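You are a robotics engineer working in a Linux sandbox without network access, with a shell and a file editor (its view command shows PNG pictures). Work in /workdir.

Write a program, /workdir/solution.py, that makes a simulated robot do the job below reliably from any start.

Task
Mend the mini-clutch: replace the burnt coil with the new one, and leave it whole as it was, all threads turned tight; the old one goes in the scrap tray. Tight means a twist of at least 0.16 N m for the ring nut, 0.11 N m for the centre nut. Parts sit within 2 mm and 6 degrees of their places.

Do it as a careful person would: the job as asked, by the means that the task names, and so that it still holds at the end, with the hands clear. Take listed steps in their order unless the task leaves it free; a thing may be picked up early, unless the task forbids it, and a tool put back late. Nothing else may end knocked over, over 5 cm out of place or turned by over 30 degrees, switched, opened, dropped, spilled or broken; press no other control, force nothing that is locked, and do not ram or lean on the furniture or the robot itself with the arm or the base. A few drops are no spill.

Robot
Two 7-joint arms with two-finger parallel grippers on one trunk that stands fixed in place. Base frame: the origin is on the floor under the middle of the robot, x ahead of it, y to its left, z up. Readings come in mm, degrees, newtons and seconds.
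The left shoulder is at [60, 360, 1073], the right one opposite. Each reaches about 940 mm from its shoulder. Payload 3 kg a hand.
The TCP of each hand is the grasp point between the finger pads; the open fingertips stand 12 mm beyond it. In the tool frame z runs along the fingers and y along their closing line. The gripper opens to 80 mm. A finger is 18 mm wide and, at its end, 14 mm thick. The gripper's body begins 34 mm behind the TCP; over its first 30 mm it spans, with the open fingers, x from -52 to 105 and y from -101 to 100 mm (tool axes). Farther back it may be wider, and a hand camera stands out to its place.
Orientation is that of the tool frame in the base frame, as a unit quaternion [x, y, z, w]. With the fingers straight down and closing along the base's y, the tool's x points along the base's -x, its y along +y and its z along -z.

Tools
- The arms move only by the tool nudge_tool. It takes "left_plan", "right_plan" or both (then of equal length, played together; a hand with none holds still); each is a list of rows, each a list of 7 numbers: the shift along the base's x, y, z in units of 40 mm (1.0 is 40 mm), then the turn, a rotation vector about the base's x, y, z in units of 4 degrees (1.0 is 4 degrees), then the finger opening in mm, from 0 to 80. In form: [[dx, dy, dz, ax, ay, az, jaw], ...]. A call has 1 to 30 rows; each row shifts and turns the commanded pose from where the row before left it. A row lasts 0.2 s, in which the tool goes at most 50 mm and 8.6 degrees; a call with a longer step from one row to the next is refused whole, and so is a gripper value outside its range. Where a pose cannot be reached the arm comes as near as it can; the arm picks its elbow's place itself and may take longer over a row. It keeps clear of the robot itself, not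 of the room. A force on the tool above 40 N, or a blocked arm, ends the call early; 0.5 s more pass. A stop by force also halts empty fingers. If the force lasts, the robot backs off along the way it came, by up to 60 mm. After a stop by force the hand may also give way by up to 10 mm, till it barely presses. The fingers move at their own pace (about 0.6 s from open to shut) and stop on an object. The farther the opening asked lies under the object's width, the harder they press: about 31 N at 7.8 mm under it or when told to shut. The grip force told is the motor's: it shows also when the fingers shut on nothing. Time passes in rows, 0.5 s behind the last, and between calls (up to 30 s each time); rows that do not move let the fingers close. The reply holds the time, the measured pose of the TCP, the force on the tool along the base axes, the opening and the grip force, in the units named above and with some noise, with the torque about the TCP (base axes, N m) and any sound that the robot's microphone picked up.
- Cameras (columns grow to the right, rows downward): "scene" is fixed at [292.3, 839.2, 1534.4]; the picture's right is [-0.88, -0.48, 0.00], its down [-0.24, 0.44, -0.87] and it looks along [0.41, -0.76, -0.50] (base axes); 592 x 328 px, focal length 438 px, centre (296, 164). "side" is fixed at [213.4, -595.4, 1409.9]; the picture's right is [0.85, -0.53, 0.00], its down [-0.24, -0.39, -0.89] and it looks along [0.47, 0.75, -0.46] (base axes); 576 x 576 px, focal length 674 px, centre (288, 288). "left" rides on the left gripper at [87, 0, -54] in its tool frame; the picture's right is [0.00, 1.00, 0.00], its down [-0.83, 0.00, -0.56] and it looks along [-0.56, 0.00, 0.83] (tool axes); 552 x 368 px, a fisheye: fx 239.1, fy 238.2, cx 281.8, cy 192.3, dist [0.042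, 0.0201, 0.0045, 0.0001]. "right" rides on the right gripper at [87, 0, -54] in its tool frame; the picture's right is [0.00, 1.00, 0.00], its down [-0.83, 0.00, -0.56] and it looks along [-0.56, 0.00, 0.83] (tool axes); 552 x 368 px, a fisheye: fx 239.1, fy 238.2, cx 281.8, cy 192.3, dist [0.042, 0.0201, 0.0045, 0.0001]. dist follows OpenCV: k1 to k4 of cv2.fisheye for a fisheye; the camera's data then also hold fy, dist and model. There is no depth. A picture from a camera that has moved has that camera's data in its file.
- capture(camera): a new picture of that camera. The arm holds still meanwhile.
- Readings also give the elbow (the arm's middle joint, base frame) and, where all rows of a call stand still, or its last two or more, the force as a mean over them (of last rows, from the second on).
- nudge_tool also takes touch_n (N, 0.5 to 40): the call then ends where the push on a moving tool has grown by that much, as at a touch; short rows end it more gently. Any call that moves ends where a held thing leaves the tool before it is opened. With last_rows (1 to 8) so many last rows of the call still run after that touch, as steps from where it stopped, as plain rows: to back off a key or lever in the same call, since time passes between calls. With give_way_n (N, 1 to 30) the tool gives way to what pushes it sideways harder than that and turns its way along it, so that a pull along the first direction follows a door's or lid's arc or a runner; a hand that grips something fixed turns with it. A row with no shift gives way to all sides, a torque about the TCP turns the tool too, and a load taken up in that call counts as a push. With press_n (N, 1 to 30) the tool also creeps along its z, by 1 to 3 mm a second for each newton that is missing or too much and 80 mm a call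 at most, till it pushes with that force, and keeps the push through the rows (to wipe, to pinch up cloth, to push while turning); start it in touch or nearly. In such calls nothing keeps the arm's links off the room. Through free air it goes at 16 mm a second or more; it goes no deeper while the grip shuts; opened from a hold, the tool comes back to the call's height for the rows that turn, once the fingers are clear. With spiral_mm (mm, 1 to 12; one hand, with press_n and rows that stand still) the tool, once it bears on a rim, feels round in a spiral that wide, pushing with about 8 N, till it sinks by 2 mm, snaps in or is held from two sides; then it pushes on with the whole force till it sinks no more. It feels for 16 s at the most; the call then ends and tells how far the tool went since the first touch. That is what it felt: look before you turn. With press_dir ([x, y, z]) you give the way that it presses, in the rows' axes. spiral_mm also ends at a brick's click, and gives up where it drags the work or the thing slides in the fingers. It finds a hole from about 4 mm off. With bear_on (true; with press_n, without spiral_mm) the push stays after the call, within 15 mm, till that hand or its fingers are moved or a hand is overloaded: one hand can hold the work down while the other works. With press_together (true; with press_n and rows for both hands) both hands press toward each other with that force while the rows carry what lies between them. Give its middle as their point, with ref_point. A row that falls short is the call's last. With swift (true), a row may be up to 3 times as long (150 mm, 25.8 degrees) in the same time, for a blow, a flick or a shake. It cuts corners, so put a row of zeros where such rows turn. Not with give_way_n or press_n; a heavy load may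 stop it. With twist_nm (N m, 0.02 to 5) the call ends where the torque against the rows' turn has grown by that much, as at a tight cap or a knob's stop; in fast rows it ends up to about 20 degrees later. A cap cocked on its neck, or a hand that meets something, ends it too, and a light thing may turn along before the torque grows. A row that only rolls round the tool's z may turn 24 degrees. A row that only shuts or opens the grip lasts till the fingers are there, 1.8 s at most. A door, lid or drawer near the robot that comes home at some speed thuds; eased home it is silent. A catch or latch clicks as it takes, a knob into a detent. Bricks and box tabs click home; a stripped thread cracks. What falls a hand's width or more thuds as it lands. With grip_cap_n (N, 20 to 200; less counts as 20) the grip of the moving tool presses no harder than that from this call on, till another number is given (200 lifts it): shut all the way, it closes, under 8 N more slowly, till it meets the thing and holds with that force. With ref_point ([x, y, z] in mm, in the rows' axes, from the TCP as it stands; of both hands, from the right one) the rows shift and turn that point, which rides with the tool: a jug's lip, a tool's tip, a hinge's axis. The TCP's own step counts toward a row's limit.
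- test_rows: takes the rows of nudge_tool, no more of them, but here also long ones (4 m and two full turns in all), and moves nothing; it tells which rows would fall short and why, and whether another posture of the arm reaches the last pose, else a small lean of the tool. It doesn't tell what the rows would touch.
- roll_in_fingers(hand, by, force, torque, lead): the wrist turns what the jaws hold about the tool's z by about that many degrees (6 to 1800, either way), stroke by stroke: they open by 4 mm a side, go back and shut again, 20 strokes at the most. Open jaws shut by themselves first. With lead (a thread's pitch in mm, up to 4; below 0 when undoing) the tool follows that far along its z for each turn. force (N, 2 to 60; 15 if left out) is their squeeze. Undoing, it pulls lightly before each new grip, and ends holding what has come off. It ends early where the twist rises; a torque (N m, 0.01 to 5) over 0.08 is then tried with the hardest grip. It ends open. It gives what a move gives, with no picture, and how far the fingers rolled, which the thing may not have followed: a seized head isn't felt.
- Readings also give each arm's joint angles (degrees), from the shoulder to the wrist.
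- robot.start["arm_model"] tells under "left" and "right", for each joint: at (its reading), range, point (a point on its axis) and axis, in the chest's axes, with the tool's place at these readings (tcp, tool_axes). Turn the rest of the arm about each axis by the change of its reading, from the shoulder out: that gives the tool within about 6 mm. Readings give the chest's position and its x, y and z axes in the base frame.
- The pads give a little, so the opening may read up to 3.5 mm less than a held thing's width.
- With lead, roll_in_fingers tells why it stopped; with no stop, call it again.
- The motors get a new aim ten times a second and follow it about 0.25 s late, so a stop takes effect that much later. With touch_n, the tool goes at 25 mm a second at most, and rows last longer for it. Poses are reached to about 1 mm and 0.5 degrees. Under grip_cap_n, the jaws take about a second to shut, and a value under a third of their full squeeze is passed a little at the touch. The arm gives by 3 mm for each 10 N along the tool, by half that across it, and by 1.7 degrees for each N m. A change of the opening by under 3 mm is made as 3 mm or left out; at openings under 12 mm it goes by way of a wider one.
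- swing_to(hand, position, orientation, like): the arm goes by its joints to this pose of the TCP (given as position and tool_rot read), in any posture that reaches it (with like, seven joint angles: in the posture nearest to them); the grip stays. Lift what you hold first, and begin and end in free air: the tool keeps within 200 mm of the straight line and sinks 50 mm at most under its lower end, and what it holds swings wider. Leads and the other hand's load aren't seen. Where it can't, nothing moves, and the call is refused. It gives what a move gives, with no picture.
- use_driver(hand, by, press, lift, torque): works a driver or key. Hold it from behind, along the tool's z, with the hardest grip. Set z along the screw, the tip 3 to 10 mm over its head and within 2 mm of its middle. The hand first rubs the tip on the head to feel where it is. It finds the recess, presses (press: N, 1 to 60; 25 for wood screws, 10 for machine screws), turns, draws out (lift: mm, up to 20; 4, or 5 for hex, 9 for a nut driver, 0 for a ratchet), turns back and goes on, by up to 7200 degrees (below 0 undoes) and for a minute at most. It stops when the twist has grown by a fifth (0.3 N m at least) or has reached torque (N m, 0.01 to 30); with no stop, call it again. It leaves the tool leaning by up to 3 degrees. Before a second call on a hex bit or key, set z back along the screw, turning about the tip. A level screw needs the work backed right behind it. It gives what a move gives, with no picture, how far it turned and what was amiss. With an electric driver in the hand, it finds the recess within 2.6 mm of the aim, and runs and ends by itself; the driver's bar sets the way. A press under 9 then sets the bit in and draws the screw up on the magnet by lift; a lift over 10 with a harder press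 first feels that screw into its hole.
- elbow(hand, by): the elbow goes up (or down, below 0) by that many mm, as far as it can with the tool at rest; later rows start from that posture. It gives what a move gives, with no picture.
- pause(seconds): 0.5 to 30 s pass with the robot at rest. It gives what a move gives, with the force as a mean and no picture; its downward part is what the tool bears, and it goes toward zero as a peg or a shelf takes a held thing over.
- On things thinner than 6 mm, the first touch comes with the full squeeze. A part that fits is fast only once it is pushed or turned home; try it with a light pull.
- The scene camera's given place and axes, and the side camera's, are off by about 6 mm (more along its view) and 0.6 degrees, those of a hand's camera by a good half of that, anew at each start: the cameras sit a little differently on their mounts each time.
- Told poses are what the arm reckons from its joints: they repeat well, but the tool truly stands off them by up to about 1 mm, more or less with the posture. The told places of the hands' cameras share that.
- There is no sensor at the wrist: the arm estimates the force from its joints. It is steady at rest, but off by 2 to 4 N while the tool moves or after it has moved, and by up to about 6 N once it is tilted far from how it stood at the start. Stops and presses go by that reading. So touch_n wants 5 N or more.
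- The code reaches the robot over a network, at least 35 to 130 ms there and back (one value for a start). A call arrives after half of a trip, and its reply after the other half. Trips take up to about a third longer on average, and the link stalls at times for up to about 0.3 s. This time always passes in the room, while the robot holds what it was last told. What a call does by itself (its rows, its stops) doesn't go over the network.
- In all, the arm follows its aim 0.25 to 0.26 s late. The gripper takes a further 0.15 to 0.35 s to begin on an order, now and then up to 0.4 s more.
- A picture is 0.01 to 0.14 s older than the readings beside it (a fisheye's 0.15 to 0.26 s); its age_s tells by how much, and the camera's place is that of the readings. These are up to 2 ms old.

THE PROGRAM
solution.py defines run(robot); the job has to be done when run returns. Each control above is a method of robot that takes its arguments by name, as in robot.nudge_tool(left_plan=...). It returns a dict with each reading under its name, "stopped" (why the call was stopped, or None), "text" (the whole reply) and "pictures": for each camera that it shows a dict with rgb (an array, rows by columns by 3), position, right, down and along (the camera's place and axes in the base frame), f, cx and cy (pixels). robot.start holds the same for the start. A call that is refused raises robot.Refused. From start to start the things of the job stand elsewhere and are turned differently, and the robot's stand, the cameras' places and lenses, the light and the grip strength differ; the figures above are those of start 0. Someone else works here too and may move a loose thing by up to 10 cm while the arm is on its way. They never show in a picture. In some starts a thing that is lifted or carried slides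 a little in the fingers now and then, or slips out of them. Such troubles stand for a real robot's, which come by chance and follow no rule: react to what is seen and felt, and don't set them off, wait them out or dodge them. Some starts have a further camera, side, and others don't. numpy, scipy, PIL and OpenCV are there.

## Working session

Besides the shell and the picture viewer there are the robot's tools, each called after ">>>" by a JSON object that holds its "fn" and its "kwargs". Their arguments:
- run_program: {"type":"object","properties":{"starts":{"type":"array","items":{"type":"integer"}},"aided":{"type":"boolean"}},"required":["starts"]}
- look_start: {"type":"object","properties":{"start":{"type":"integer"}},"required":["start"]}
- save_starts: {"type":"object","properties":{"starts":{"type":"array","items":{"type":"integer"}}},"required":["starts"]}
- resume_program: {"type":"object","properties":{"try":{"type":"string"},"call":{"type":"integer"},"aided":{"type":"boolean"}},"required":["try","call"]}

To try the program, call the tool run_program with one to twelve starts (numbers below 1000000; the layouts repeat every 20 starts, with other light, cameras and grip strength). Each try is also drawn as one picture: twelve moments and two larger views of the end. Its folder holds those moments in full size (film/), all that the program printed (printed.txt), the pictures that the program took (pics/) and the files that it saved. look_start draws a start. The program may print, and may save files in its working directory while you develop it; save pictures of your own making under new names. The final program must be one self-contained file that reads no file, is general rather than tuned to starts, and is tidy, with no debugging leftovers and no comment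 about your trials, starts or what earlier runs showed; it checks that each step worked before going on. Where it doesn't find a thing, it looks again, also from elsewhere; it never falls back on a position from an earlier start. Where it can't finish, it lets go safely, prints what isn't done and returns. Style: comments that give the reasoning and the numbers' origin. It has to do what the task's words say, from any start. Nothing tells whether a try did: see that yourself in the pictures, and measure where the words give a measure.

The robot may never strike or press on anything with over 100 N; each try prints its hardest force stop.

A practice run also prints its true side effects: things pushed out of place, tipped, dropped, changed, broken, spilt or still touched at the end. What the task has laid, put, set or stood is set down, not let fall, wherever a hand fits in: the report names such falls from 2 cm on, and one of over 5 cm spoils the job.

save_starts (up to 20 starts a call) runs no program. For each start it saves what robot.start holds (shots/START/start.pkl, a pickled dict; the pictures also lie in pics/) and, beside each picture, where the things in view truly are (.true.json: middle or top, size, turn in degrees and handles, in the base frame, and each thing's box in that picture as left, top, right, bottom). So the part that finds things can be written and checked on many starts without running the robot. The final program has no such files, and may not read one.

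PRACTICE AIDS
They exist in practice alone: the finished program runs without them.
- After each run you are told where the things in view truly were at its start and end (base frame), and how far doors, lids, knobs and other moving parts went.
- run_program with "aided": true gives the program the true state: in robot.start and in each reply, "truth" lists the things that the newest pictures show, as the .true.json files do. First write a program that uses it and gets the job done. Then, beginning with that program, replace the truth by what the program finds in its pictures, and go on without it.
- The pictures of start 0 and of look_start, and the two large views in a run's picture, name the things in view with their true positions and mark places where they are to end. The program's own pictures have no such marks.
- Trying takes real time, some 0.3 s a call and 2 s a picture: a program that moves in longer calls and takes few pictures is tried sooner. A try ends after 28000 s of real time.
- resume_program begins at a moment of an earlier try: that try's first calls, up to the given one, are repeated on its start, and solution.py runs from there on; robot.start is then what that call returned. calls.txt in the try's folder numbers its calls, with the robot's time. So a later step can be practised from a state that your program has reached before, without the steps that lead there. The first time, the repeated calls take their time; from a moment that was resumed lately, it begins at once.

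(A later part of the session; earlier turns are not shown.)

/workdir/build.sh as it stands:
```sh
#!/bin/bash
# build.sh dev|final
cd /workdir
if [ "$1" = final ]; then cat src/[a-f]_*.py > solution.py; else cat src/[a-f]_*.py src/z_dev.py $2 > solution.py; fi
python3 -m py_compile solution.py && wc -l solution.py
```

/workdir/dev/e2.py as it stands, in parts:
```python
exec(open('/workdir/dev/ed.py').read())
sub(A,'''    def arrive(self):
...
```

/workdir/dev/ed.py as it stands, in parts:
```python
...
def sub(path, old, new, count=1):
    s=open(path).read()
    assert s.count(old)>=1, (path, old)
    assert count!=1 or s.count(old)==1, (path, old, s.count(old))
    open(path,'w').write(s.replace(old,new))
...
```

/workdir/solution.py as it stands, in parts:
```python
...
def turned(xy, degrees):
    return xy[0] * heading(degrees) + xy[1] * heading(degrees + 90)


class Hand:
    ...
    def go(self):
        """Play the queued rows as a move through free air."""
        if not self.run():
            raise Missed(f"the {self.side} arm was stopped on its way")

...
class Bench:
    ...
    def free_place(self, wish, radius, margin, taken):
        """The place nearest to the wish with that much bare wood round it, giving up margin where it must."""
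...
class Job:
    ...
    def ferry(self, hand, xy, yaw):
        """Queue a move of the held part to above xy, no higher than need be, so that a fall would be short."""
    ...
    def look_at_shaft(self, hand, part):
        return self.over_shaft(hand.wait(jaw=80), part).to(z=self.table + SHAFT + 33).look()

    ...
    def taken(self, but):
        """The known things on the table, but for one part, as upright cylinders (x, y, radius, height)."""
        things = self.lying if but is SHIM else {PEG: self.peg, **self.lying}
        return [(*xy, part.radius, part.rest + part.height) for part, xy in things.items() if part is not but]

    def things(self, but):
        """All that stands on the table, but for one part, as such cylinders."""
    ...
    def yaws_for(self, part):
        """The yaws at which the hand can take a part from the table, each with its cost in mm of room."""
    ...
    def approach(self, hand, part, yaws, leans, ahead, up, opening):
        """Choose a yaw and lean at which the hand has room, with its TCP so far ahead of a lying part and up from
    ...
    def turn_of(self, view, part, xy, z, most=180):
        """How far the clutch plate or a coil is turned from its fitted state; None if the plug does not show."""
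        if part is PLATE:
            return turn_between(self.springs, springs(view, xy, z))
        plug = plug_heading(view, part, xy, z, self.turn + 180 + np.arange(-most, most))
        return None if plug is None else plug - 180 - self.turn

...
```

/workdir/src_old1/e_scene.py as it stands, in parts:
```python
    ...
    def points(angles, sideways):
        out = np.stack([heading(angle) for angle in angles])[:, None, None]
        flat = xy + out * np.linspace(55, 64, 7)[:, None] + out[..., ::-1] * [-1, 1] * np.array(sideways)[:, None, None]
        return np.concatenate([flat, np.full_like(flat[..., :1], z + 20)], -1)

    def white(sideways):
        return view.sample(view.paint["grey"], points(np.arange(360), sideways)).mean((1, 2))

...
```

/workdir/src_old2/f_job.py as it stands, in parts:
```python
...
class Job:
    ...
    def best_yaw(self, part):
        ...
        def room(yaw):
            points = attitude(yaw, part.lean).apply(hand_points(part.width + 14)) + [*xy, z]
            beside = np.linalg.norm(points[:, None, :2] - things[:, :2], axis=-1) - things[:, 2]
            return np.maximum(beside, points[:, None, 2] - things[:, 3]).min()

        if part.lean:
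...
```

```bash
cd /workdir && sed -n 340,700p src/f_job.py
```

```text
        self.lying[part] = xy
        return True

    def look_closely(self, hand, part, xy, yaw):
        """Hover 30 mm over the part. Returns the view and where it shows the part, or None."""
        hand.to(xy + part.ahead * heading(yaw), self.table + part.rest + part.height + TIP + 30, yaw, part.lean)
        view = hand.look()
        return view, find_part(view, part, xy, 24, self.table + part.rest)

    def pick_from_table(self, hand, part):
        yaw = self.approach(hand, part, self.yaws_for(part), [part.lean], part.ahead, part.rest + part.grip, part.width + 14)
        bias = self.bias.get(part, np.median(list(self.bias.values()), axis=0) if self.bias else (0, 0))
        bias = turned(bias, yaw) * (hand is self.left)
        for corrected in range(5):   # look, correct the aim, and look again till the two agree
            xy = self.lying[part]
            view, seen = self.look_closely(hand, part, xy, yaw)
            if seen is None or not self.note(view, part, seen - bias):
                raise Missed(f"the {part.name} is not where it was")
            if corrected and np.linalg.norm(self.lying[part] - xy) < 1.2:
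                break
        else:
            raise Missed(f"the looks at the {part.name} do not agree")
        self.grasp(hand, part, self.lying[part], self.table + part.rest, yaw)
        hand.home_yaw = yaw - self.facing.get(part, 0)
        del self.lying[part]
        hand.by(12, step=6).by(38, step=20).go()

    def pick_from_shaft(self, hand, part, fallen_back):
        self.over_shaft(hand, part).arrive()
        yaw, turn = hand.aim[3], 0
        # What has fallen back may hang askew or high, and so may the shim at any time: lay it flat first.
        if part.touch and (fallen_back or part is SHIM):
            self.raised[part] = max(self.top_of(hand, part), 0)
        if fallen_back and part in KEYED:
            turn = self.turn_on_shaft(hand, part)
        z = self.table + part.seat + self.raised.get(part, 0)
        self.grasp(hand, part, hand.axis, z, yaw)
        hand.home_yaw = yaw - turn
        if part.pitch:
            self.unscrew(part, z + part.grip)
        if part is CAP:
            hand.by(GIVE * 30, step=2).go()   # slowly: the cap holds on with up to 25 N
        hand.to(z=self.table + SHAFT + 10 + part.grip, step=8).go()

    def grasp(self, hand, part, xy, z, yaw):
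        """Grip the part whose underside is centred at xy, z."""
        aim = xy + part.ahead * heading(yaw)
        hand.wait(jaw=part.width + 14).settle(aim, z + part.height + TIP + 5, yaw, part.lean)
        if hand.feel_down(aim, z + part.grip, 7):
            raise Missed(f"the fingers do not go round the {part.name}")
        self.clasp(hand, part, aim, z + part.grip, part.squeeze)
        hand.held, hand.ahead = part, (xy - hand.pos[:2]) @ heading(yaw)
        self.trail, self.tried = [], []

    def clasp(self, hand, part, xy, z, squeeze):
        """Shut on the part and return the TCP's height. Jaws that read too wide have caught what lies below it."""
        for up in (0, 1.2, 2.4):
            hand.sync().to(xy, z + up).shut(squeeze)
            width = hand.width
            if abs(width - part.width) < 2.2:
                return z + up
            hand.wait(jaw=part.width + 14).go()
            if width < part.width:
                break
        raise Missed(f"the jaws read {width} mm on the {part.name}")

    # ---- after a miss or a slip

    def trace(self, hand, part):
        """Find the part, and see to it that it can be picked. If it is not on the table, only the shaft is left."""
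        hand.sync(turn=True).wait(3).wait(jaw=max(hand.width, part.width + 14)).go()
        self.trail = self.trail or [hand.pos[:2]]
        self.unwind(hand)
        form = self.search(hand, part, self.trail[-1])
        if form is None:   # the next search takes in this arm's whole side of the table
            self.trail.append(self.axis + [-90, 220 * hand.sign])
            return
        xy = self.lying[form]
        again = self.visits(xy) % 2 == 1
        self.trail.append(xy)
        room, way = self.bench.way_out(xy, form.radius, self.taken(form), self.shunned(form))
        # Picking and sliding take turns. Sliding is first where the part may hang on the peg's foot or the tray's rim.
        askew = form in (FALLEN, BURNT) and room < form.radius + 5
        if again != askew and np.linalg.norm(way) > 10:
            self.drag(hand, form, way)
        elif part in (CAP, NUT):
            self.stand_up(hand, part, again)

    def drag(self, hand, part, way):
        """Slide a part into the open, by its rim on that side: the fingertips hold it better than the wood does."""
        yaws, leans = ({part.yaw: 0}, [part.lean]) if part.lean else (self.yaws_for(part), [TIP_FROM, 0, TIP_TO])
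        xy = self.lying[part] = self.lying[part] + way / np.linalg.norm(way) * max(part.radius - 8, 0)
        self.approach(hand, part, yaws, leans, 0, part.rest + part.height + TIP + 2, 0)
        hand.feel_down(xy, self.table + tip_depth(hand.lean) - 2, 6)
        hand.sync().by(-GIVE * 7, step=2).go()
        hand.to(xy + way, step=4).run(touch_n=20)
        hand.sync().by(30, step=10).go()
        raise Missed(f"the {part.name} had to be slid into the open")

    def stand_up(self, hand, part, stuck):
        """The two small parts tumble when they fall. If this one has, tip it a quarter turn further."""
        self.approach(hand, part, self.yaws_for(part), [15], 70, 50, part.width + 14)   # puts the camera right over it
        hand.feel_down(hand.aim[:2], self.table + 50, 8, step=5)
        self.lying[part], axes, hollow = posture(hand.sync().look(), part, self.lying[part], self.table)
        if not (axes or hollow or stuck):   # a centre nut on its head shows only in the jaws: they meet its flange
            return
        tumbled = replace(part, width=2 * part.radius - 1, grip=tip_depth(TIP_FROM) + 1.5, lean=TIP_FROM, squeeze=30)
        for axis in axes or [None]:
            yaws = self.yaws_for(tumbled) if axis is None else {
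                yaw: 0.02 * abs(yaw) for yaw in axis + np.arange(-360, 181, 180) if -180 <= yaw <= 75}
            yaw = self.approach(hand, part, yaws, [TIP_FROM], tumbled.ahead, tumbled.grip, tumbled.width + 14)
            with contextlib.suppress(Missed):   # by its end faces it is too narrow
                self.grasp(hand, tumbled, self.lying[part], self.table, yaw)
                break
        else:
            raise Missed(f"the jaws do not fit the tumbled {part.name}")
        del self.lying[part]
        # Always set down at the same yaw, so that each tipping carries on from the one before.
        self.ferry(hand.by(30, step=8), self.place_for(part), 0).to(lean=TIP_TO).go()
        hand.feel_down(hand.aim[:2], self.table + tip_depth(TIP_TO) - 3, 6)
        self.release(hand, tumbled)
        hand.wait(2).by(50, step=15).to(lean=0).go()
        raise Missed(f"the {part.name} had tumbled")

    # ---- the threads

    def regrip(self, nut, z, yaw, squeeze):
        hand = self.left
        hand.wait(jaw=nut.width + 11).to(yaw=yaw, turn=23.5).go()
        return self.clasp(hand, nut, hand.axis, z, squeeze)

    def unscrew(self, nut, z):
        """Undo stroke by stroke, following the pitch, until the nut comes along with a pull of 3 mm."""
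        hand, rise = self.left, nut.pitch * (UNDONE - DONE_UP) / 360
        hand.held = None
        for stroke in range(12):
            z = self.regrip(nut, z, DONE_UP, nut.squeeze if stroke else HARDEST) + rise
            before = hand.pos[2]
            hand.to(z=z, yaw=UNDONE).by(3).wait().go()
            self.raised[nut] = min(z - self.table - nut.seat - nut.grip, 6 * nut.pitch)
            if hand.pos[2] - before > rise + 1.5:
                hand.held, hand.ahead = nut, (hand.axis - hand.pos[:2]) @ heading(UNDONE)
                return
            hand.by(-3)
        self.raised[nut] = 0
        hand.wait(jaw=nut.width + 14).go()
        raise Missed(f"the {nut.name} does not come off")

    def screw_on(self, nut, z):
        """Run the nut down its six turns (seven strokes and a bit), then go on in small steps until it is tight."""
        hand, sink = self.left, nut.pitch * (UNDONE - DONE_UP) / 360
        floor, idle = self.table + nut.seat + nut.grip, []
        hand.sync().by(-1.5)   # a light push lets the thread catch
        for stroke in range(11):
            if stroke:
                z = self.regrip(nut, z, UNDONE, nut.squeeze)
            self.raised[nut] = z - floor
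            if stroke < 7:
                hand.by(-sink, yaw=DONE_UP).wait().go()
                idle.append(hand.twist)   # the estimate's offset: the nut still runs free
            elif self.tighten(nut, np.median(idle)):
                return
            z = max(z - sink, floor)
        hand.wait(jaw=nut.width + 14).go()
        raise Missed(f"the {nut.name} does not get tight")

    def tighten(self, nut, idle):
        """One stroke in steps of 10 degrees. Returns True as soon as the nut is tight."""
        hand, widths, twists = self.left, [self.left.width], []
        for yaw in range(UNDONE - 10, DONE_UP - 1, -10):
            hand.to(yaw=yaw).go()
            widths.append(hand.width)
            twists.append(hand.twist - idle)
            # The hexagon pushes the jaws apart only at twice the 0.11 N m asked: 25 N on a flat 7 mm long, and friction.
            if nut is NUT and hand.width > min(widths) + 0.9:
                return True
            # The ring nut is nearly round, so go by the twist; single readings scatter by 0.1 N m, hence six.
            if nut is RING and len(twists) >= 6 and np.mean(twists[-6:]) > 0.21:
                return True
        return False

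    # ---- placing

    def lower(self, hand, part, xy, z, yaw, start, shifts, slack):
        """Bring the held part down to stand at xy, z, from a height start of its underside.

        Where it sticks, it is lifted and tried at the next shift. It may stop early by slack, having slid in the jaws."""
        grip, waiting, turns = hand.held.grip, list(shifts), list(TURNS)
        along, across, turn = waiting.pop(0)
        push = 5 if part.width < 45 else 9   # the heavy parts upset the force estimate more
        while True:
            aim = xy + turned((along - hand.ahead, across), yaw + turn)
            hand.settle(aim, start + grip, yaw + turn, part.lean)
            hand.feel_down(aim, z + grip - (2.5 if part is SHIM else 6), push, step=2 if push < 9 else 3)
            above = hand.pos[2] - grip - z
            if above < slack:
                return
            start = z + above + 2
            hand.sync().to(z=start + grip + 3, step=3).go()
            on_pin = part is COIL and above < 30   # on the nose already, with its plug on a pin of the bracket
            if not (turns if on_pin else waiting):
                raise Missed(f"the {part.name} does not go down")
            if on_pin:
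                turn = turns.pop(0)
            else:
                along, across, _ = waiting.pop(0)

    def release(self, hand, part):
        hand.held = None
        hand.sync().wait(jaw=part.width + 14).go()

    def set_down(self, hand, part, xy, z):
        """Stand the part at xy, z and let go. Returns where its axis then is."""
        yaw = part.yaw
        self.ferry(hand, xy, yaw).arrive()
        hand.to(z=z + part.grip + 50)
        if part is SHIM:
            self.lower(hand, part, xy, z, yaw, z + 8, SHIFTS, 2.5)
        else:   # by feel from above the height of anything that may have been put there
            self.lower(hand, part, xy, z, yaw, z + 38, SHIFTS[:1], 6.5)
        self.lying[part] = hand.pos[:2] + hand.ahead * heading(yaw)
        self.facing[part] = yaw - hand.home_yaw
        self.release(hand, part)
        hand.to(z=z + part.height + TIP + 30, step=20).go()
        return self.lying[part]

    def place_for(self, part):
        if part is SHIM:
            return self.peg
        return self.bench.free_place(self.axis + part.park, part.radius + 10, 20, self.shunned(part))

    def take_off(self, part):
        """See that a place is free for the part, then bring it there."""
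        for _ in range(0 if part is SHIM else 4):
            xy = self.place_for(part)
            if not self.bench.strike_out(self.travel(self.left, xy + [42, 0], 0).look(), xy, part.radius + 10):
                break
        self.carry(self.left, part, self.park)

    def park(self, hand, part):
        """Put the part aside, the shim on its peg, and learn what the camera makes of it there."""
        xy = self.set_down(hand, part, self.place_for(part), self.table + part.rest)
        _, seen = self.look_closely(hand, part, xy, part.yaw)
        if seen is None or np.linalg.norm(seen - xy) > 4:
            raise Missed(f"the {part.name} is not where it was put")
        self.bias[part] = turned(seen - xy, -part.yaw)

    def scrap(self, hand, part):
        """Stand the burnt coil in the tray, off the middle so that its plug has room, and see that it is in."""
        plug = self.turn + 180 + part.yaw - hand.home_yaw
        if np.linalg.norm(hand.aim[:2] - self.axis) < 100:   # come down over bare wood, and cross the light tray's rim low
            self.ferry(hand, self.bench.free_place(self.axis + [-140, -70], part.radius, 10, self.taken(part)), 170).go()
        try:
            xy = self.set_down(hand, part, self.tray - 19 * heading(plug), self.table + 4)
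        except Missed:
            if hand.held:   # it stood on something: the tray may have been moved, or the plug be elsewhere
                self.find_tray()
                hand.home_yaw += 90
            raise
        self.find_tray()
        if np.linalg.norm(self.tray - xy) > 40:
            raise Missed("the burnt coil is not in the tray")

    def fit(self, hand, part):
        """Put the part on the shaft as it was, make it fast and feel that it is home."""
        yaw = UNDONE if part.pitch else hand.home_yaw
        if not part.plug:   # within the wrist's range: the clutch plate repeats thrice in a turn, the others are round
            yaw = next(yaw + turn for turn in (0, -120, 120, -240, 240, -360, 360) if DONE_UP <= yaw + turn <= UNDONE)
        stand = 6 * part.pitch + (0.5 if part.pitch else 1.3 if part is CAP else 0)   # before it is made fast
        z = self.table + part.seat + stand
        self.ferry(hand, hand.axis, yaw).arrive()
        # A part slides in the jaws by up to 2.6 mm at a time; the shim would be gone by then.
        try:
            self.lower(hand, part, hand.axis, z, yaw, self.table + SHAFT + 6, SHIFTS, 2.5 if part is SHIM else 5.5)
        except Missed:
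            if hand.held:   # it may sit badly in the jaws: put it down, to be found and gripped afresh
                self.set_down(hand, part, self.place_for(part), self.table + part.rest)
            raise
        self.raised[part] = stand
        if part.pitch:
            hand.held = None
            self.screw_on(part, z + part.grip)
        self.release(hand, part)
        if part.touch:
            self.raised[part] = self.top_of(hand, part, 30 if part is CAP else 8)   # the cap snaps on at 25 N at most
            if not -min(0.75 * part.height, 3) < self.raised[part] < 1.5:   # much lower means that it is missing
                raise Missed(f"the {part.name} stands {self.raised[part]:.1f} mm off its seat")
        if part in KEYED:   # it may have turned in the jaws; the look is good to a degree, the task allows six
            turn = self.turn_on_shaft(hand, part)
            if abs(turn) > 3:
                raise Missed(f"the {part.name} sits turned by {turn:.0f} degrees")

    def let_go(self, hand):
        """Put down what is held, in a free place or else right below; then open and rise."""
        hand.rows = []
        hand.sync(turn=True)
        with contextlib.suppress(Trouble, self.robot.Refused):
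            if hand.held:
                self.carry(hand, SHIM if hand.held is FALLEN else hand.held, self.park)
        with contextlib.suppress(Trouble, self.robot.Refused):
            if hand.held:
                hand.feel_down(hand.pos[:2], self.table, 9, step=5)
            hand.held = None
            hand.sync(turn=True).wait(jaw=max(hand.jaw, hand.width + 14))
            hand.to(z=hand.aim[2] if self.table is None else max(hand.aim[2], self.table + TRAVEL)).go()


def run(robot):
    job = Job(robot)
    steps = job.steps()
    for done, (_, step) in enumerate(steps):
        try:
            step()
        except (Trouble, robot.Refused) as trouble:
            print(f"Stopped: {trouble}.")
            job.let_go(job.left)
            job.let_go(job.right)
            print("Not done:", "; ".join(name for name, _ in steps[done:]) + ".")
            return
    print("The clutch is whole again with the new coil, and the burnt one is in the tray.")
```

```bash
cd /workdir && ./build.sh final && awk 'length>120 {print FILENAME": "FNR": "length}' solution.py; python3 -m pyflakes solution.py 2>&1 | head; grep -n -i -E "trial|start [0-9]|earlier|run showed|debug|truth|open\(" solution.py; cat dev/ev.sh; cat dev/tight.py; ls runs | tail -15
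```

```text
1305 solution.py
solution.py: 286: 131
solution.py: 376: 122
solution.py: 532: 121
solution.py: 566: 121
solution.py: 575: 121
solution.py: 702: 122
solution.py: 819: 122
solution.py: 974: 124
solution.py: 996: 125
solution.py: 1159: 121
solution.py: 1172: 122
solution.py: 1236: 123
solution.py: 1237: 121
python3.13: No module named pyflakes
#!/bin/bash
# events of runs
for r in "$@"; do echo "== $r: $(grep -h '>> top_of' $r/log.txt | awk '{printf "%s ", $NF}') | lower $(grep -h '>> lower' $r/log.txt | awk '{printf "%s ", $NF}')"
grep -B1 -A4 '^## .*\(again\|Stopped\)' $r/log.txt | grep -v '>>\|^--\|trace<' | sed -e 's/ypr=.*w=/w=/' -e 's/; the commanded.*//' -e 's/_carry2.//' | cut -c1-190; done
import re,sys,glob
for run in sys.argv[1:]:
    cur=[]
    for l in open(run+'/log.txt'):
        if ' tighten<' in l:
            m=re.search(r'T=(\S+) w=(\S+) g=(\S+)',l); cur.append(tuple(map(float,m.groups())))
        if '>> tighten' in l:
            idle=float(l.split()[-1])
            print(run[-7:],' '.join(l.split()[2:5]),'idle %.2f'%idle,'g',cur[0][2],' '.join('%d'%round(100*(t-idle)) for t,w,g in cur), '| w',' '.join('%.1f'%w for t,w,g in cur[-5:])); cur=[]
050_start46
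050_start52
050_start53
051_start0
051_start12
051_start17
051_start18
051_start21
051_start24
051_start3
051_start33
051_start42
051_start46
051_start52
051_start53
```

```bash
cd /workdir && for n in 286 376 532 566 575 702 819 974 996 1159 1172 1236 1237; do sed -n "$((n-1)),$((n+1))p" solution.py; echo ----; done; cat dev/ed.py; cat src/z_dev.py
```

```text
        Against wood, steel and black read (-0.2, 0.33), the cap (0.8, 0.3), blue paint (-1, 0.8) and the tray
        (0.5, -0.3), brass (-0.1, -0.05); the limits lie halfway. Black and steel share one mask, since glare turns black white."""
        rgb = cv2.GaussianBlur(self.rgb, (0, 0), 0.6)
----
    edges: tuple        # circles (radius, height, half that shows: 1 near, -1 far, 0 both)
    park: tuple = ()    # where it is best put aside, from the shaft: first off goes farthest, so none passes over another
    rest: float = 0     # underside above the table there
----
    def share(image, angles, sideways):
        points = [[xy + turned((out, side), angle) for out in (55, 58, 61, 64) for side in sideways] for angle in angles]
        return view.sample(image, at_height(np.array(points), z + 18.5)).mean(1)
----
    # On its side it looks about 2 mm longer than it is high; on its end, at least 4.5 mm wider than that.
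    axes = [angle + 90 * k for k in np.argsort(abs(np.array(sides) - part.height - 2)) if min(sides) < part.height + 3.3]
    rings = [[middle + radius * heading(angle) for angle in range(0, 360, 15)] for radius in (5, 10.7)]
----
    things = things[np.linalg.norm(things[:, :2] - points[:, :2].mean(0), axis=1) < 250]
    return np.linalg.norm(points[:, None, :2] - things[:, :2], axis=-1) - things[:, 2], points[:, None, 2] - things[:, 3]

----
        goal = xy - hand.ahead * heading(yaw)
        stops = np.linspace([*hand.aim[:2], hand.aim[3]], [*goal, yaw], 2 + int(np.linalg.norm(goal - hand.aim[:2]) / 35))
        heights = []
----
    def calibrate(self):
        """Show each camera one patch of table from six sides. Turns part its shift from the table's, leans its height."""
        overviews = []
----
        """The same on the shaft. From this side the plug stands out against its bracket, which else glares."""
        turn = self.turn_of(self.look_at_shaft(hand, part), part, hand.axis, self.table + part.seat + self.raised[part], 60)
        if turn is None:
----
    def pick_from_table(self, hand, part):
        yaw = self.approach(hand, part, self.yaws_for(part), [part.lean], part.ahead, part.rest + part.grip, part.width + 14)
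        bias = self.bias.get(part, np.median(list(self.bias.values()), axis=0) if self.bias else (0, 0))
----
            twists.append(hand.twist - idle)
            # The hexagon pushes the jaws apart only at twice the 0.11 N m asked: 25 N on a flat 7 mm long, and friction.
            if nut is NUT and hand.width > min(widths) + 0.9:
----

        Where it sticks, it is lifted and tried at the next shift. It may stop early by slack, having slid in the jaws."""
        grip, waiting, turns = hand.held.grip, list(shifts), list(TURNS)
----
        plug = self.turn + 180 + part.yaw - hand.home_yaw
        if np.linalg.norm(hand.aim[:2] - self.axis) < 100:   # come down over bare wood, and cross the light tray's rim low
            self.ferry(hand, self.bench.free_place(self.axis + [-140, -70], part.radius, 10, self.taken(part)), 170).go()
----
        if np.linalg.norm(hand.aim[:2] - self.axis) < 100:   # come down over bare wood, and cross the light tray's rim low
            self.ferry(hand, self.bench.free_place(self.axis + [-140, -70], part.radius, 10, self.taken(part)), 170).go()
        try:
----
A,B,C,D,E,F,Z=[f'/workdir/src/{n}.py' for n in ('a_motion','b_view','c_calib','d_parts','e_scene','f_job','z_dev')]
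def sub(path, old, new, count=1):
    s=open(path).read()
    assert s.count(old)>=1, (path, old)
    assert count!=1 or s.count(old)==1, (path, old, s.count(old))
    open(path,'w').write(s.replace(old,new))
def between(path,a,b,new):
    s=open(path).read(); i=s.index(a); j=s.index(b,i)
    open(path,'w').write(s[:i]+new+s[j:])


# ======== development hooks (not part of the final program)
import pickle as _pickle, sys as _sys, time as _time
np.set_printoptions(suppress=True, linewidth=200, precision=2)
_LOG = open("log.txt", "w")
_print = print
def print(*a, **k):
    if "file" not in k: _print("##", *a, file=_LOG, flush=True)
    _print(*a, **k)
def dbg(*a): _print("   >>", *a, file=_LOG, flush=True)
def _stack():
    f = _sys._getframe(2); names = []; part = ""
    while f:
        if f.f_code.co_filename == _stack.__code__.co_filename and f.f_code.co_name not in ("run", "go", "call", "wrapped", "look", "<lambda>", "<listcomp>", "carry"):
            names.append(f.f_code.co_name)
        p = f.f_locals.get("part") or f.f_locals.get("nut")
        if isinstance(p, Part) and not part: part = p.name.replace(" ", "").replace("'", "")
        f = f.f_back
    return names, part
class Logged:
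    def __init__(s, robot):
        s.r = robot; s.start = robot.start; s.Refused = robot.Refused; s.n = 0; s.last = robot.start
        _pickle.dump(robot.start, open("c000_start.pkl", "wb"))
    def __getattr__(s, name):
        def call(**kw):
            s.n += 1
            names, part = _stack()
            try: r = getattr(s.r, name)(**kw)
            except s.Refused as e:
                dbg("REFUSED", name, kw, e); raise
            if name == "capture":
                d = {**{k: v for k, v in s.last.items() if k not in ("pictures", "truth")}, **{k: v for k, v in r.items() if k != "pictures"}, "pic": r["pictures"][kw["camera"]], "camera": kw["camera"]}
                tag = "-".join(names[::-1]) + "_" + part
                _pickle.dump(d, open(f"c{s.n:03d}_{tag}.pkl", "wb"))
                _print(s.n, "capture", kw["camera"], tag, [(t["name"], t.get("centre"), t.get("yaw"), t.get("tilt")) for t in r.get("truth", []) if part and t["name"].replace(" ", "").endswith(part)], file=_LOG, flush=True)
                return r
            if name == "test_rows":
                _print(s.n, name, r["text"], file=_LOG, flush=True); return r
            s.last = r
            h = "right" if "right_plan" in kw or kw.get("hand") == "right" else "left"
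            plan = np.array(kw.get(h + "_plan", [[0] * 7]))
            e = (Rotation.from_quat(r[h + "_tool_rot"]) * DOWN.inv()).as_euler("ZYX", degrees=True)
            extra = [x for x in r["text"].split("\n") if not x.startswith(("stopped", "left_", "right_", "time", "chest", "left joints allow", "right joints allow"))]
            opt = {k: v for k, v in kw.items() if not k.endswith("_plan")}
            st = r["stopped"] or ""
            st = "TOUCH" if "changed by as much" in st else st[:150]
            _print(f"{s.n} t={r['time']} {'<'.join(names[:2])} {part} {h[0]} n={len(plan)} d={np.round(plan[:, :3].sum(0) * 40, 1)} jaw={plan[-1, 6]:.0f} {opt or ''} p={r[h + '_position']} ypr={np.round(e, 1)} F={r[h + '_force']} T={r[h + '_wrist_torque'][2]} w={r[h + '_grip_width']} g={r[h + '_grasp_force']} {st} {extra or ''}", file=_LOG, flush=True)
            return r
        return call
def _trace(owner, name, show):
    f = owner[name] if isinstance(owner, dict) else getattr(owner, name)
    def wrapped(*a, **k):
        r = f(*a, **k); dbg(name, *show(r, *a)); return r
    if isinstance(owner, dict): owner[name] = wrapped
    else: setattr(owner, name, wrapped)
_g = globals()
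_trace(_g, "calibrate", lambda r, *a: (r, a[1], a[2]))
_trace(_g, "find_cap", lambda r, *a: (r,))
_trace(_g, "find_tray", lambda r, *a: (r,))
_trace(_g, "base_heading", lambda r, *a: (r,))
_trace(_g, "plug_heading", lambda r, *a: (r,))
_trace(Job, "turn_on_shaft", lambda r, *a: (a[2].name, round(r, 1)))
_trace(_g, "turn_between", lambda r, *a: (r,))
_trace(_g, "fit_edges", lambda r, *a: (r[0], round(float(r[1]), 2)))
_trace(_g, "find_part", lambda r, *a: (a[1].name, r))
_trace(Job, "approach", lambda r, *a: (a[2].name, "yaw", r))
_trace(_g, "posture", lambda r, *a: r)
_trace(Job, "search", lambda r, *a: (a[2].name, r and a[0].lying[r]))
_trace(Job, "centre_on", lambda r, *a: (a[1].name, r))
_trace(Job, "top_of", lambda r, *a: (a[2].name, round(r, 2)))
_trace(Job, "park", lambda r, *a: (a[2].name, a[0].lying.get(a[2]), "bias", a[0].bias.get(a[2])))
_trace(Job, "grasp", lambda r, *a: (a[2].name, "ahead", round(a[1].ahead, 2), "w", a[1].width))
_trace(Job, "lower", lambda r, *a: (a[2].name, "above", round(a[1].pos[2] - a[2].grip - a[4], 2)))
_trace(Job, "tighten", lambda r, *a: (a[1].name, r, "idle", a[2]))
_Job_init = Job.__init__
def _init(self, robot):
    _Job_init(self, robot); globals()["JOB"] = self
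Job.__init__ = _init
_carry = Job.carry
def _carry2(self, hand, part, put):
    dbg("CARRY", part.name)
    _pickle.dump({k: v for k, v in self.__dict__.items() if k not in ("robot", "left", "right", "lying", "facing", "raised", "bias", "bench")} | {"bench": self.bench.__dict__} | {k: {"fallen" if p is FALLEN else p.name: v for p, v in getattr(self, k).items()} for k in ("lying", "facing", "raised", "bias")} | {"hands": [(h.mount, h.axis, h.jaw) for h in (self.left, self.right)]}, open(f"state_{self.robot.n:03d}_{part.name.replace(' ', '')}.pk", "wb"))
    return _carry(self, hand, part, put)
Job.carry = _carry2
_run = run
def run(robot):
    _run(Logged(robot))
```

```bash
cd /workdir && cat > /tmp/e1.py <<'EOF'
exec(open('/workdir/dev/ed.py').read())
sub(B,'''        Against wood, steel and black read (-0.2, 0.33), the cap (0.8, 0.3), blue paint (-1, 0.8) and the tray
        (0.5, -0.3), brass (-0.1, -0.05); the limits lie halfway. Black and steel share one mask, since glare turns black white."""''',
'''        Against wood, steel and black read (-0.2, 0.33), the cap (0.8, 0.3), blue paint (-1, 0.8), the tray
        (0.5, -0.3) and brass (-0.1, -0.05); the limits lie halfway. Black and steel share one mask, since glare
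        turns black white."""''')
sub(D,"# where it is best put aside, from the shaft: first off goes farthest, so none passes over another",
      "# where it is put aside, from the shaft: first off goes farthest, so none passes over another")
sub(E,'''        points = [[xy + turned((out, side), angle) for out in (55, 58, 61, 64) for side in sideways] for angle in angles]
''','''        points = [[xy + turned(spot, angle) for spot in itertools.product((55, 58, 61, 64), sideways)]
                  for angle in angles]
''')
sub(E,'''    axes = [angle + 90 * k for k in np.argsort(abs(np.array(sides) - part.height - 2)) if min(sides) < part.height + 3.3]
''','''    likelier = np.argsort(abs(np.array(sides) - part.height - 2))
    axes = [angle + 90 * k for k in likelier] if min(sides) < part.height + 3.3 else []
''')
sub(E,'''    return np.linalg.norm(points[:, None, :2] - things[:, :2], axis=-1) - things[:, 2], points[:, None, 2] - things[:, 3]
''','''    beside = np.linalg.norm(points[:, None, :2] - things[:, :2], axis=-1) - things[:, 2]
    return beside, points[:, None, 2] - things[:, 3]
''')
sub(F,'''        stops = np.linspace([*hand.aim[:2], hand.aim[3]], [*goal, yaw], 2 + int(np.linalg.norm(goal - hand.aim[:2]) / 35))
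''','''        legs = 1 + int(np.linalg.norm(goal - hand.aim[:2]) / 35)
        stops = np.linspace([*hand.aim[:2], hand.aim[3]], [*goal, yaw], legs + 1)
''')
sub(F,'''"""Show each camera one patch of table from six sides. Turns part its shift from the table's, leans its height."""''',
'''"""Show each camera one patch of table from six sides: turns bring out its errors across, leans the rest."""''')
sub(F,'''        turn = self.turn_of(self.look_at_shaft(hand, part), part, hand.axis, self.table + part.seat + self.raised[part], 60)
''','''        view = self.look_at_shaft(hand, part)
        turn = self.turn_of(view, part, hand.axis, self.table + part.seat + self.raised[part], 60)
''')
sub(F,'''        yaw = self.approach(hand, part, self.yaws_for(part), [part.lean], part.ahead, part.rest + part.grip, part.width + 14)
''','''        yaw = self.approach(hand, part, self.yaws_for(part), [part.lean], part.ahead, part.rest + part.grip,
                            part.width + 14)
''')
sub(F,'''            # The hexagon pushes the jaws apart only at twice the 0.11 N m asked: 25 N on a flat 7 mm long, and friction.
''','''            # The hexagon forces the jaws apart only at twice the 0.11 N m asked: 25 N on a 7 mm flat, and friction.
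''')
sub(F,'''        Where it sticks, it is lifted and tried at the next shift. It may stop early by slack, having slid in the jaws."""''',
'''        Where it sticks, it is lifted and tried at the next shift. It may stop early by slack, having slid in the
        jaws."""''')
sub(F,'''        if np.linalg.norm(hand.aim[:2] - self.axis) < 100:   # come down over bare wood, and cross the light tray's rim low
            self.ferry(hand, self.bench.free_place(self.axis + [-140, -70], part.radius, 10, self.taken(part)), 170).go()
''','''        if np.linalg.norm(hand.aim[:2] - self.axis) < 100:   # come down over bare wood, and cross the tray's rim low
            bare = self.bench.free_place(self.axis + [-140, -70], part.radius, 10, self.taken(part))
            self.ferry(hand, bare, 170).go()
''')
EOF
python3 /tmp/e1.py && ./build.sh final && awk 'length>120 {print FILENAME": "FNR": "length}' solution.py; ./build.sh dev
```

```text
1314 solution.py
1402 solution.py
```

>>> {"fn": "run_program", "kwargs": {"starts": [100,101,102,103,104,105,106,107,108,109,110,111]}}

```text
start 100: the program ran to its end; ended at 1181 s after 580 calls; force stops 0; side effects: none; picture: runs/052_start100/film.png
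truly, at the start (base frame, mm): new coil middle [782.0, -76.0, 852.0], turned -108.0 degrees; six-rib pulley middle [720.0, 140.0, 992.0], turned -90.0 degrees; clutch plate middle [720.0, 140.0, 1013.0], turned -90.0 degrees; dust cap middle [720.0, 140.0, 1036.0], turned -90.0 degrees; burnt coil middle [705.0, 140.0, 982.0], turned -90.0 degrees; scrap top [615.0, -90.0, 844.0], turned -90.0 degrees
truly, at the end (base frame, mm): new coil middle [706.0, 140.0, 982.0], turned -89.0 degrees; six-rib pulley middle [720.0, 140.0, 992.0], turned -90.0 degrees; clutch plate middle [720.0, 140.0, 1013.0], turned -90.0 degrees; dust cap middle [720.0, 140.0, 1036.0], turned -97.0 degrees; burnt coil middle [619.0, -89.0, 856.0], turned -100.0 degrees; scrap top [615.0, -90.0, 844.0], turned -90.0 degrees; scrap tray middle [615.0, -90.0, 855.0], turned -90.0 degrees
truly, parts that move: spare ring pliers grip turns from 0 (shut) to 9 (open) degrees: -0 at the start, -0 to -0 on the way, -0 at the end
the pulley slipped out of the fingers; trying again
the dust cap slipped out of the fingers; trying again
the dust cap had tumbled; trying again
the dust cap had tumbled; trying again
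The clutch is whole again with the new coil, and the burnt one is in the tray.

start 101: the program ran to its end; ended at 1021 s after 518 calls; force stops 0; side effects: none; picture: runs/052_start101/film.png
truly, at the start (base frame, mm): new coil middle [791.0, -103.0, 852.0], turned -96.0 degrees; six-rib pulley middle [720.0, 90.0, 992.0], turned -90.0 degrees; clutch plate middle [720.0, 90.0, 1013.0], turned -90.0 degrees; dust cap middle [720.0, 90.0, 1036.0], turned -90.0 degrees; burnt coil middle [705.0, 90.0, 982.0], turned -90.0 degrees; scrap top [615.0, -140.0, 844.0], turned -90.0 degrees
truly, at the end (base frame, mm): new coil middle [705.0, 90.0, 982.0], turned -89.0 degrees; six-rib pulley middle [720.0, 90.0, 992.0], turned -90.0 degrees; clutch plate middle [720.0, 90.0, 1013.0], turned -90.0 degrees; dust cap middle [720.0, 90.0, 1036.0], turned -90.0 degrees; burnt coil middle [618.0, -141.0, 856.0], turned -100.0 degrees; scrap top [615.0, -140.0, 844.0], turned -90.0 degrees; scrap tray middle [615.0, -140.0, 855.0], turned -90.0 degrees
truly, parts that move: spare ring pliers grip turns from 0 (shut) to 9 (open) degrees: -0 at the start, -0 to -0 on the way, -0 at the end
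The clutch is whole again with the new coil, and the burnt one is in the tray.

start 102: the program ran to its end; ended at 1014 s after 526 calls; force stops 0; side effects: none; picture: runs/052_start102/film.png
truly, at the start (base frame, mm): new coil middle [783.0, -143.0, 852.0], turned -87.0 degrees; six-rib pulley middle [720.0, 90.0, 992.0], turned -90.0 degrees; clutch plate middle [720.0, 90.0, 1013.0], turned -90.0 degrees; dust cap middle [720.0, 90.0, 1036.0], turned -90.0 degrees; burnt coil middle [705.0, 90.0, 982.0], turned -90.0 degrees; scrap top [615.0, -140.0, 844.0], turned -90.0 degrees; leaflet middle [961.0, 188.0, 973.0], turned -90.0 degrees
truly, at the end (base frame, mm): new coil middle [706.0, 90.0, 982.0], turned -89.0 degrees; six-rib pulley middle [720.0, 90.0, 992.0], turned -90.0 degrees; clutch plate middle [720.0, 90.0, 1013.0], turned -91.0 degrees; dust cap middle [720.0, 90.0, 1036.0], turned -91.0 degrees; burnt coil middle [619.0, -140.0, 856.0], turned -100.0 degrees; scrap top [615.0, -140.0, 844.0], turned -90.0 degrees; scrap tray middle [615.0, -140.0, 855.0], turned -90.0 degrees
truly, parts that move: spare ring pliers grip turns from 0 (shut) to 9 (open) degrees: -0 at the start, -0 to -0 on the way, -0 at the end
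The clutch is whole again with the new coil, and the burnt one is in the tray.

start 103: the program ran to its end; ended at 1005 s after 508 calls; force stops 0; side effects: none; picture: runs/052_start103/film.png
truly, at the start (base frame, mm): new coil middle [767.0, -63.0, 852.0], turned -81.0 degrees; six-rib pulley middle [720.0, 90.0, 992.0], turned -90.0 degrees; clutch plate middle [720.0, 90.0, 1013.0], turned -90.0 degrees; dust cap middle [720.0, 90.0, 1036.0], turned -90.0 degrees; burnt coil middle [705.0, 90.0, 982.0], turned -90.0 degrees; scrap top [615.0, -140.0, 844.0], turned -90.0 degrees
truly, at the end (base frame, mm): new coil middle [706.0, 90.0, 982.0], turned -91.0 degrees; six-rib pulley middle [720.0, 90.0, 992.0], turned -91.0 degrees; clutch plate middle [720.0, 90.0, 1013.0], turned -91.0 degrees; dust cap middle [720.0, 90.0, 1036.0], turned -90.0 degrees; burnt coil middle [619.0, -140.0, 856.0], turned -99.0 degrees; scrap top [615.0, -140.0, 844.0], turned -90.0 degrees; scrap tray middle [615.0, -140.0, 855.0], turned -90.0 degrees
truly, parts that move: spare ring pliers grip turns from 0 (shut) to 9 (open) degrees: -0 at the start, -0 to -0 on the way, -0 at the end
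The clutch is whole again with the new coil, and the burnt one is in the tray.

start 104: the program ran to its end; ended at 1360 s after 749 calls; force stops 0; side effects: none; picture: runs/052_start104/film.png
truly, at the start (base frame, mm): new coil middle [770.0, -92.0, 852.0], turned -101.0 degrees; six-rib pulley middle [720.0, 90.0, 992.0], turned -90.0 degrees; clutch plate middle [720.0, 90.0, 1013.0], turned -90.0 degrees; dust cap middle [720.0, 90.0, 1036.0], turned -90.0 degrees; burnt coil middle [705.0, 90.0, 982.0], turned -90.0 degrees; scrap top [615.0, -140.0, 844.0], turned -90.0 degrees
truly, at the end (base frame, mm): new coil middle [706.0, 90.0, 982.0], turned -90.0 degrees; six-rib pulley middle [731.0, 288.0, 856.0], turned -90.0 degrees; gap shim middle [595.0, 155.0, 857.0], turned -91.0 degrees; clutch plate middle [677.0, 398.0, 853.0], turned -90.0 degrees; ring nut middle [631.0, 252.0, 845.0], turned 127.0 degrees; centre nut middle [582.0, 318.0, 845.0], turned 120.0 degrees; dust cap middle [586.0, 387.0, 849.0], turned -90.0 degrees; burnt coil middle [619.0, -142.0, 856.0], turned -100.0 degrees; scrap top [615.0, -140.0, 844.0], turned -90.0 degrees; leaflet middle [991.0, 35.0, 973.0], turned -80.0 degrees; scrap tray middle [615.0, -140.0, 855.0], turned -90.0 degrees
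truly, parts that move: spare ring pliers grip turns from 0 (shut) to 9 (open) degrees: -0 at the start, -0 to -0 on the way, -0 at the end
the clutch plate slipped out of the fingers; trying again
the new coil stands 1.8 mm off its seat; trying again
the new coil slipped out of the fingers; trying again
the new coil stands 1.8 mm off its seat; trying again
the new coil stands 1.8 mm off its seat; trying again
the new coil stands 1.8 mm off its seat; trying again
the new coil stands 1.9 mm off its seat; trying again
the new coil slipped out of the fingers; trying again
the new coil stands 1.8 mm off its seat; trying again
the new coil stands 1.9 mm off its seat; trying again
the new coil stands 1.9 mm off its seat; trying again
the new coil stands 1.7 mm off its seat; trying again
the new coil stands 1.9 mm off its seat; trying again
Stopped: twelve tries with the new coil have failed.
Not done: fit the new coil; clear the right hand; fit the pulley; fit the ring nut; fit the gap shim; fit the clutch plate; fit the centre nut; fit the dust cap; clear the left hand.

start 105: the program ran to its end; ended at 1047 s after 520 calls; force stops 0; side effects: none; picture: runs/052_start105/film.png
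truly, at the start (base frame, mm): new coil middle [773.0, -73.0, 852.0], turned -88.0 degrees; six-rib pulley middle [720.0, 90.0, 992.0], turned -90.0 degrees; clutch plate middle [720.0, 90.0, 1013.0], turned -90.0 degrees; dust cap middle [720.0, 90.0, 1036.0], turned -90.0 degrees; burnt coil middle [705.0, 90.0, 982.0], turned -90.0 degrees; scrap top [615.0, -140.0, 844.0], turned -90.0 degrees; scrap tray middle [615.0, -140.0, 855.0], turned -90.0 degrees
truly, at the end (base frame, mm): new coil middle [706.0, 90.0, 982.0], turned -90.0 degrees; six-rib pulley middle [720.0, 90.0, 992.0], turned -90.0 degrees; clutch plate middle [720.0, 90.0, 1013.0], turned -90.0 degrees; dust cap middle [720.0, 90.0, 1036.0], turned -86.0 degrees; burnt coil middle [620.0, -143.0, 856.0], turned -100.0 degrees; scrap top [615.0, -140.0, 844.0], turned -90.0 degrees; scrap tray middle [615.0, -140.0, 855.0], turned -90.0 degrees
truly, parts that move: spare ring pliers grip turns from 0 (shut) to 9 (open) degrees: -0 at the start, -0 to -0 on the way, -0 at the end
The clutch is whole again with the new coil, and the burnt one is in the tray.

start 106: the program ran to its end; ended at 1044 s after 521 calls; force stops 0; side effects: none; picture: runs/052_start106/film.png
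truly, at the start (base frame, mm): new coil middle [758.0, -65.0, 852.0], turned -91.0 degrees; six-rib pulley middle [720.0, 90.0, 992.0], turned -90.0 degrees; clutch plate middle [720.0, 90.0, 1013.0], turned -90.0 degrees; dust cap middle [720.0, 90.0, 1036.0], turned -90.0 degrees; burnt coil middle [705.0, 90.0, 982.0], turned -90.0 degrees; scrap top [615.0, -140.0, 844.0], turned -90.0 degrees; scrap tray middle [615.0, -140.0, 855.0], turned -90.0 degrees
truly, at the end (base frame, mm): new coil middle [706.0, 90.0, 982.0], turned -90.0 degrees; six-rib pulley middle [720.0, 90.0, 992.0], turned -90.0 degrees; clutch plate middle [720.0, 90.0, 1013.0], turned -90.0 degrees; dust cap middle [720.0, 90.0, 1036.0], turned -91.0 degrees; burnt coil middle [619.0, -142.0, 856.0], turned -100.0 degrees; scrap top [615.0, -140.0, 844.0], turned -90.0 degrees; scrap tray middle [615.0, -140.0, 855.0], turned -90.0 degrees
truly, parts that move: spare ring pliers grip turns from 0 (shut) to 9 (open) degrees: -0 at the start, -0 to -0 on the way, -0 at the end
the clutch plate is not where it was; trying again
The clutch is whole again with the new coil, and the burnt one is in the tray.

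start 107: the program ran to its end; ended at 966 s after 503 calls; force stops 0; side effects: none; picture: runs/052_start107/film.png
truly, at the start (base frame, mm): new coil middle [768.0, -64.0, 852.0], turned -116.0 degrees; six-rib pulley middle [720.0, 140.0, 992.0], turned -90.0 degrees; clutch plate middle [720.0, 140.0, 1013.0], turned -90.0 degrees; dust cap middle [720.0, 140.0, 1036.0], turned -90.0 degrees; burnt coil middle [705.0, 140.0, 982.0], turned -90.0 degrees; scrap top [615.0, -90.0, 844.0], turned -90.0 degrees; scrap tray middle [615.0, -90.0, 855.0], turned -90.0 degrees
truly, at the end (base frame, mm): new coil middle [705.0, 140.0, 982.0], turned -90.0 degrees; six-rib pulley middle [726.0, 289.0, 856.0], turned 89.0 degrees; gap shim middle [596.0, 205.0, 857.0], turned -91.0 degrees; clutch plate middle [680.0, 448.0, 853.0], turned -90.0 degrees; ring nut middle [630.0, 303.0, 845.0], turned 129.0 degrees; centre nut middle [581.0, 369.0, 845.0], turned 121.0 degrees; dust cap middle [585.0, 440.0, 849.0], turned -90.0 degrees; burnt coil middle [619.0, -90.0, 856.0], turned -100.0 degrees; scrap top [615.0, -90.0, 844.0], turned -90.0 degrees; leaflet middle [962.0, 251.0, 973.0], turned -101.0 degrees; scrap tray middle [615.0, -90.0, 855.0], turned -90.0 degrees
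truly, parts that move: spare ring pliers grip turns from 0 (shut) to 9 (open) degrees: -0 at the start, -0 to -0 on the way, -0 at the end
the ring nut slipped out of the fingers; trying again
the pulley slipped out of the fingers; trying again
the fingers do not go round the pulley; trying again
the pulley had to be slid into the open; trying again
the pulley is not where it was; trying again
the pulley had to be slid into the open; trying again
the pulley is not on the shaft; trying again
the pulley is not where it was; trying again
the pulley is not on the shaft; trying again
the pulley had to be slid into the open; trying again
the pulley is not on the shaft; trying again
the fingers do not go round the pulley; trying again
the pulley is not on the shaft; trying again
Stopped: twelve tries with the pulley have failed.
Not done: fit the pulley; fit the ring nut; fit the gap shim; fit the clutch plate; fit the centre nut; fit the dust cap; clear the left hand.

start 108: the program ran to its end; ended at 1035 s after 554 calls; force stops 1, the hardest at 40 N; side effects: none; picture: runs/052_start108/film.png
truly, at the start (base frame, mm): new coil middle [776.0, -25.0, 852.0], turned -91.0 degrees; six-rib pulley middle [720.0, 190.0, 992.0], turned -90.0 degrees; clutch plate middle [720.0, 190.0, 1013.0], turned -90.0 degrees; dust cap middle [720.0, 190.0, 1036.0], turned -90.0 degrees; burnt coil middle [705.0, 190.0, 982.0], turned -90.0 degrees; scrap top [615.0, -40.0, 844.0], turned -90.0 degrees; scrap tray middle [615.0, -40.0, 855.0], turned -90.0 degrees
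truly, at the end (base frame, mm): new coil middle [705.0, 190.0, 982.0], turned -90.0 degrees; six-rib pulley middle [720.0, 190.0, 992.0], turned -90.0 degrees; gap shim middle [595.0, 255.0, 857.0], turned -90.0 degrees; clutch plate middle [676.0, 498.0, 853.0], turned -90.0 degrees; ring nut middle [660.0, 281.0, 851.0], turned -124.0 degrees; centre nut middle [581.0, 418.0, 845.0], turned 120.0 degrees; dust cap middle [586.0, 488.0, 849.0], turned -107.0 degrees; burnt coil middle [620.0, -42.0, 856.0], turned -100.0 degrees; scrap top [615.0, -40.0, 844.0], turned -90.0 degrees; scrap tray middle [615.0, -40.0, 855.0], turned -90.0 degrees; leaflet middle [954.0, 332.0, 973.0], turned -85.0 degrees
truly, parts that move: spare ring pliers grip turns from 0 (shut) to 9 (open) degrees: -0 at the start, -0 to -0 on the way, -0 at the end
the pulley slipped out of the fingers; trying again
the ring nut slipped out of the fingers; trying again
the ring nut is not on the shaft; trying again
the ring nut is not on the shaft; trying again
the ring nut is not on the shaft; trying again
the ring nut is not on the shaft; trying again
the ring nut is not on the shaft; trying again
the ring nut is not on the shaft; trying again
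the ring nut is not on the shaft; trying again
the ring nut is not on the shaft; trying again
the ring nut is not on the shaft; trying again
the ring nut is not on the shaft; trying again
the ring nut is not on the shaft; trying again
Stopped: twelve tries with the ring nut have failed.
Not done: fit the ring nut; fit the gap shim; fit the clutch plate; fit the centre nut; fit the dust cap; clear the left hand.

start 109: the program ran to its end; ended at 1052 s after 519 calls; force stops 0; side effects: none; picture: runs/052_start109/film.png
truly, at the start (base frame, mm): new coil middle [765.0, -120.0, 852.0], turned -81.0 degrees; six-rib pulley middle [720.0, 90.0, 992.0], turned -90.0 degrees; clutch plate middle [720.0, 90.0, 1013.0], turned -90.0 degrees; dust cap middle [720.0, 90.0, 1036.0], turned -90.0 degrees; burnt coil middle [705.0, 90.0, 982.0], turned -90.0 degrees; scrap top [615.0, -140.0, 844.0], turned -90.0 degrees; scrap tray middle [615.0, -140.0, 855.0], turned -90.0 degrees
truly, at the end (base frame, mm): new coil middle [706.0, 90.0, 982.0], turned -89.0 degrees; six-rib pulley middle [720.0, 90.0, 992.0], turned -91.0 degrees; clutch plate middle [720.0, 90.0, 1013.0], turned -90.0 degrees; dust cap middle [720.0, 90.0, 1036.0], turned -90.0 degrees; burnt coil middle [620.0, -142.0, 856.0], turned -100.0 degrees; scrap top [615.0, -140.0, 844.0], turned -90.0 degrees; scrap tray middle [615.0, -140.0, 855.0], turned -90.0 degrees
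truly, parts that move: spare ring pliers grip turns from 0 (shut) to 9 (open) degrees: -0 at the start, -0 to -0 on the way, -0 at the end
The clutch is whole again with the new coil, and the burnt one is in the tray.

start 110: the program ran to its end; ended at 995 s after 513 calls; force stops 0; side effects: none; picture: runs/052_start110/film.png
truly, at the start (base frame, mm): new coil middle [766.0, -84.0, 852.0], turned -96.0 degrees; six-rib pulley middle [720.0, 90.0, 992.0], turned -90.0 degrees; clutch plate middle [720.0, 90.0, 1013.0], turned -90.0 degrees; dust cap middle [720.0, 90.0, 1036.0], turned -90.0 degrees; burnt coil middle [705.0, 90.0, 982.0], turned -90.0 degrees; scrap top [615.0, -140.0, 844.0], turned -90.0 degrees; scrap tray middle [615.0, -140.0, 855.0], turned -90.0 degrees
truly, at the end (base frame, mm): new coil middle [706.0, 90.0, 982.0], turned -90.0 degrees; six-rib pulley middle [720.0, 90.0, 992.0], turned -90.0 degrees; clutch plate middle [720.0, 90.0, 1013.0], turned -91.0 degrees; dust cap middle [720.0, 90.0, 1036.0], turned -90.0 degrees; burnt coil middle [619.0, -141.0, 856.0], turned -100.0 degrees; scrap top [615.0, -140.0, 844.0], turned -90.0 degrees; scrap tray middle [615.0, -140.0, 855.0], turned -90.0 degrees
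truly, parts that move: spare ring pliers grip turns from 0 (shut) to 9 (open) degrees: -0 at the start, -0 to -0 on the way, -0 at the end
The clutch is whole again with the new coil, and the burnt one is in the tray.

start 111: the program ran to its end; ended at 1013 s after 509 calls; force stops 0; side effects: none; picture: runs/052_start111/film.png
truly, at the start (base frame, mm): new coil middle [778.0, -170.0, 852.0], turned -81.0 degrees; six-rib pulley middle [720.0, 40.0, 992.0], turned -90.0 degrees; clutch plate middle [720.0, 40.0, 1013.0], turned -90.0 degrees; dust cap middle [720.0, 40.0, 1036.0], turned -90.0 degrees; burnt coil middle [705.0, 40.0, 982.0], turned -90.0 degrees; scrap top [615.0, -190.0, 844.0], turned -90.0 degrees; scrap tray middle [615.0, -190.0, 855.0], turned -90.0 degrees
truly, at the end (base frame, mm): new coil middle [706.0, 40.0, 982.0], turned -90.0 degrees; six-rib pulley middle [720.0, 40.0, 992.0], turned -90.0 degrees; clutch plate middle [720.0, 40.0, 1013.0], turned -89.0 degrees; dust cap middle [720.0, 40.0, 1036.0], turned -91.0 degrees; burnt coil middle [619.0, -191.0, 856.0], turned -99.0 degrees; scrap top [615.0, -190.0, 844.0], turned -90.0 degrees; scrap tray middle [615.0, -190.0, 855.0], turned -90.0 degrees
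truly, parts that move: spare ring pliers grip turns from 0 (shut) to 9 (open) degrees: -0 at the start, -0 to -0 on the way, -0 at the end
The clutch is whole again with the new coil, and the burnt one is in the tray.
```

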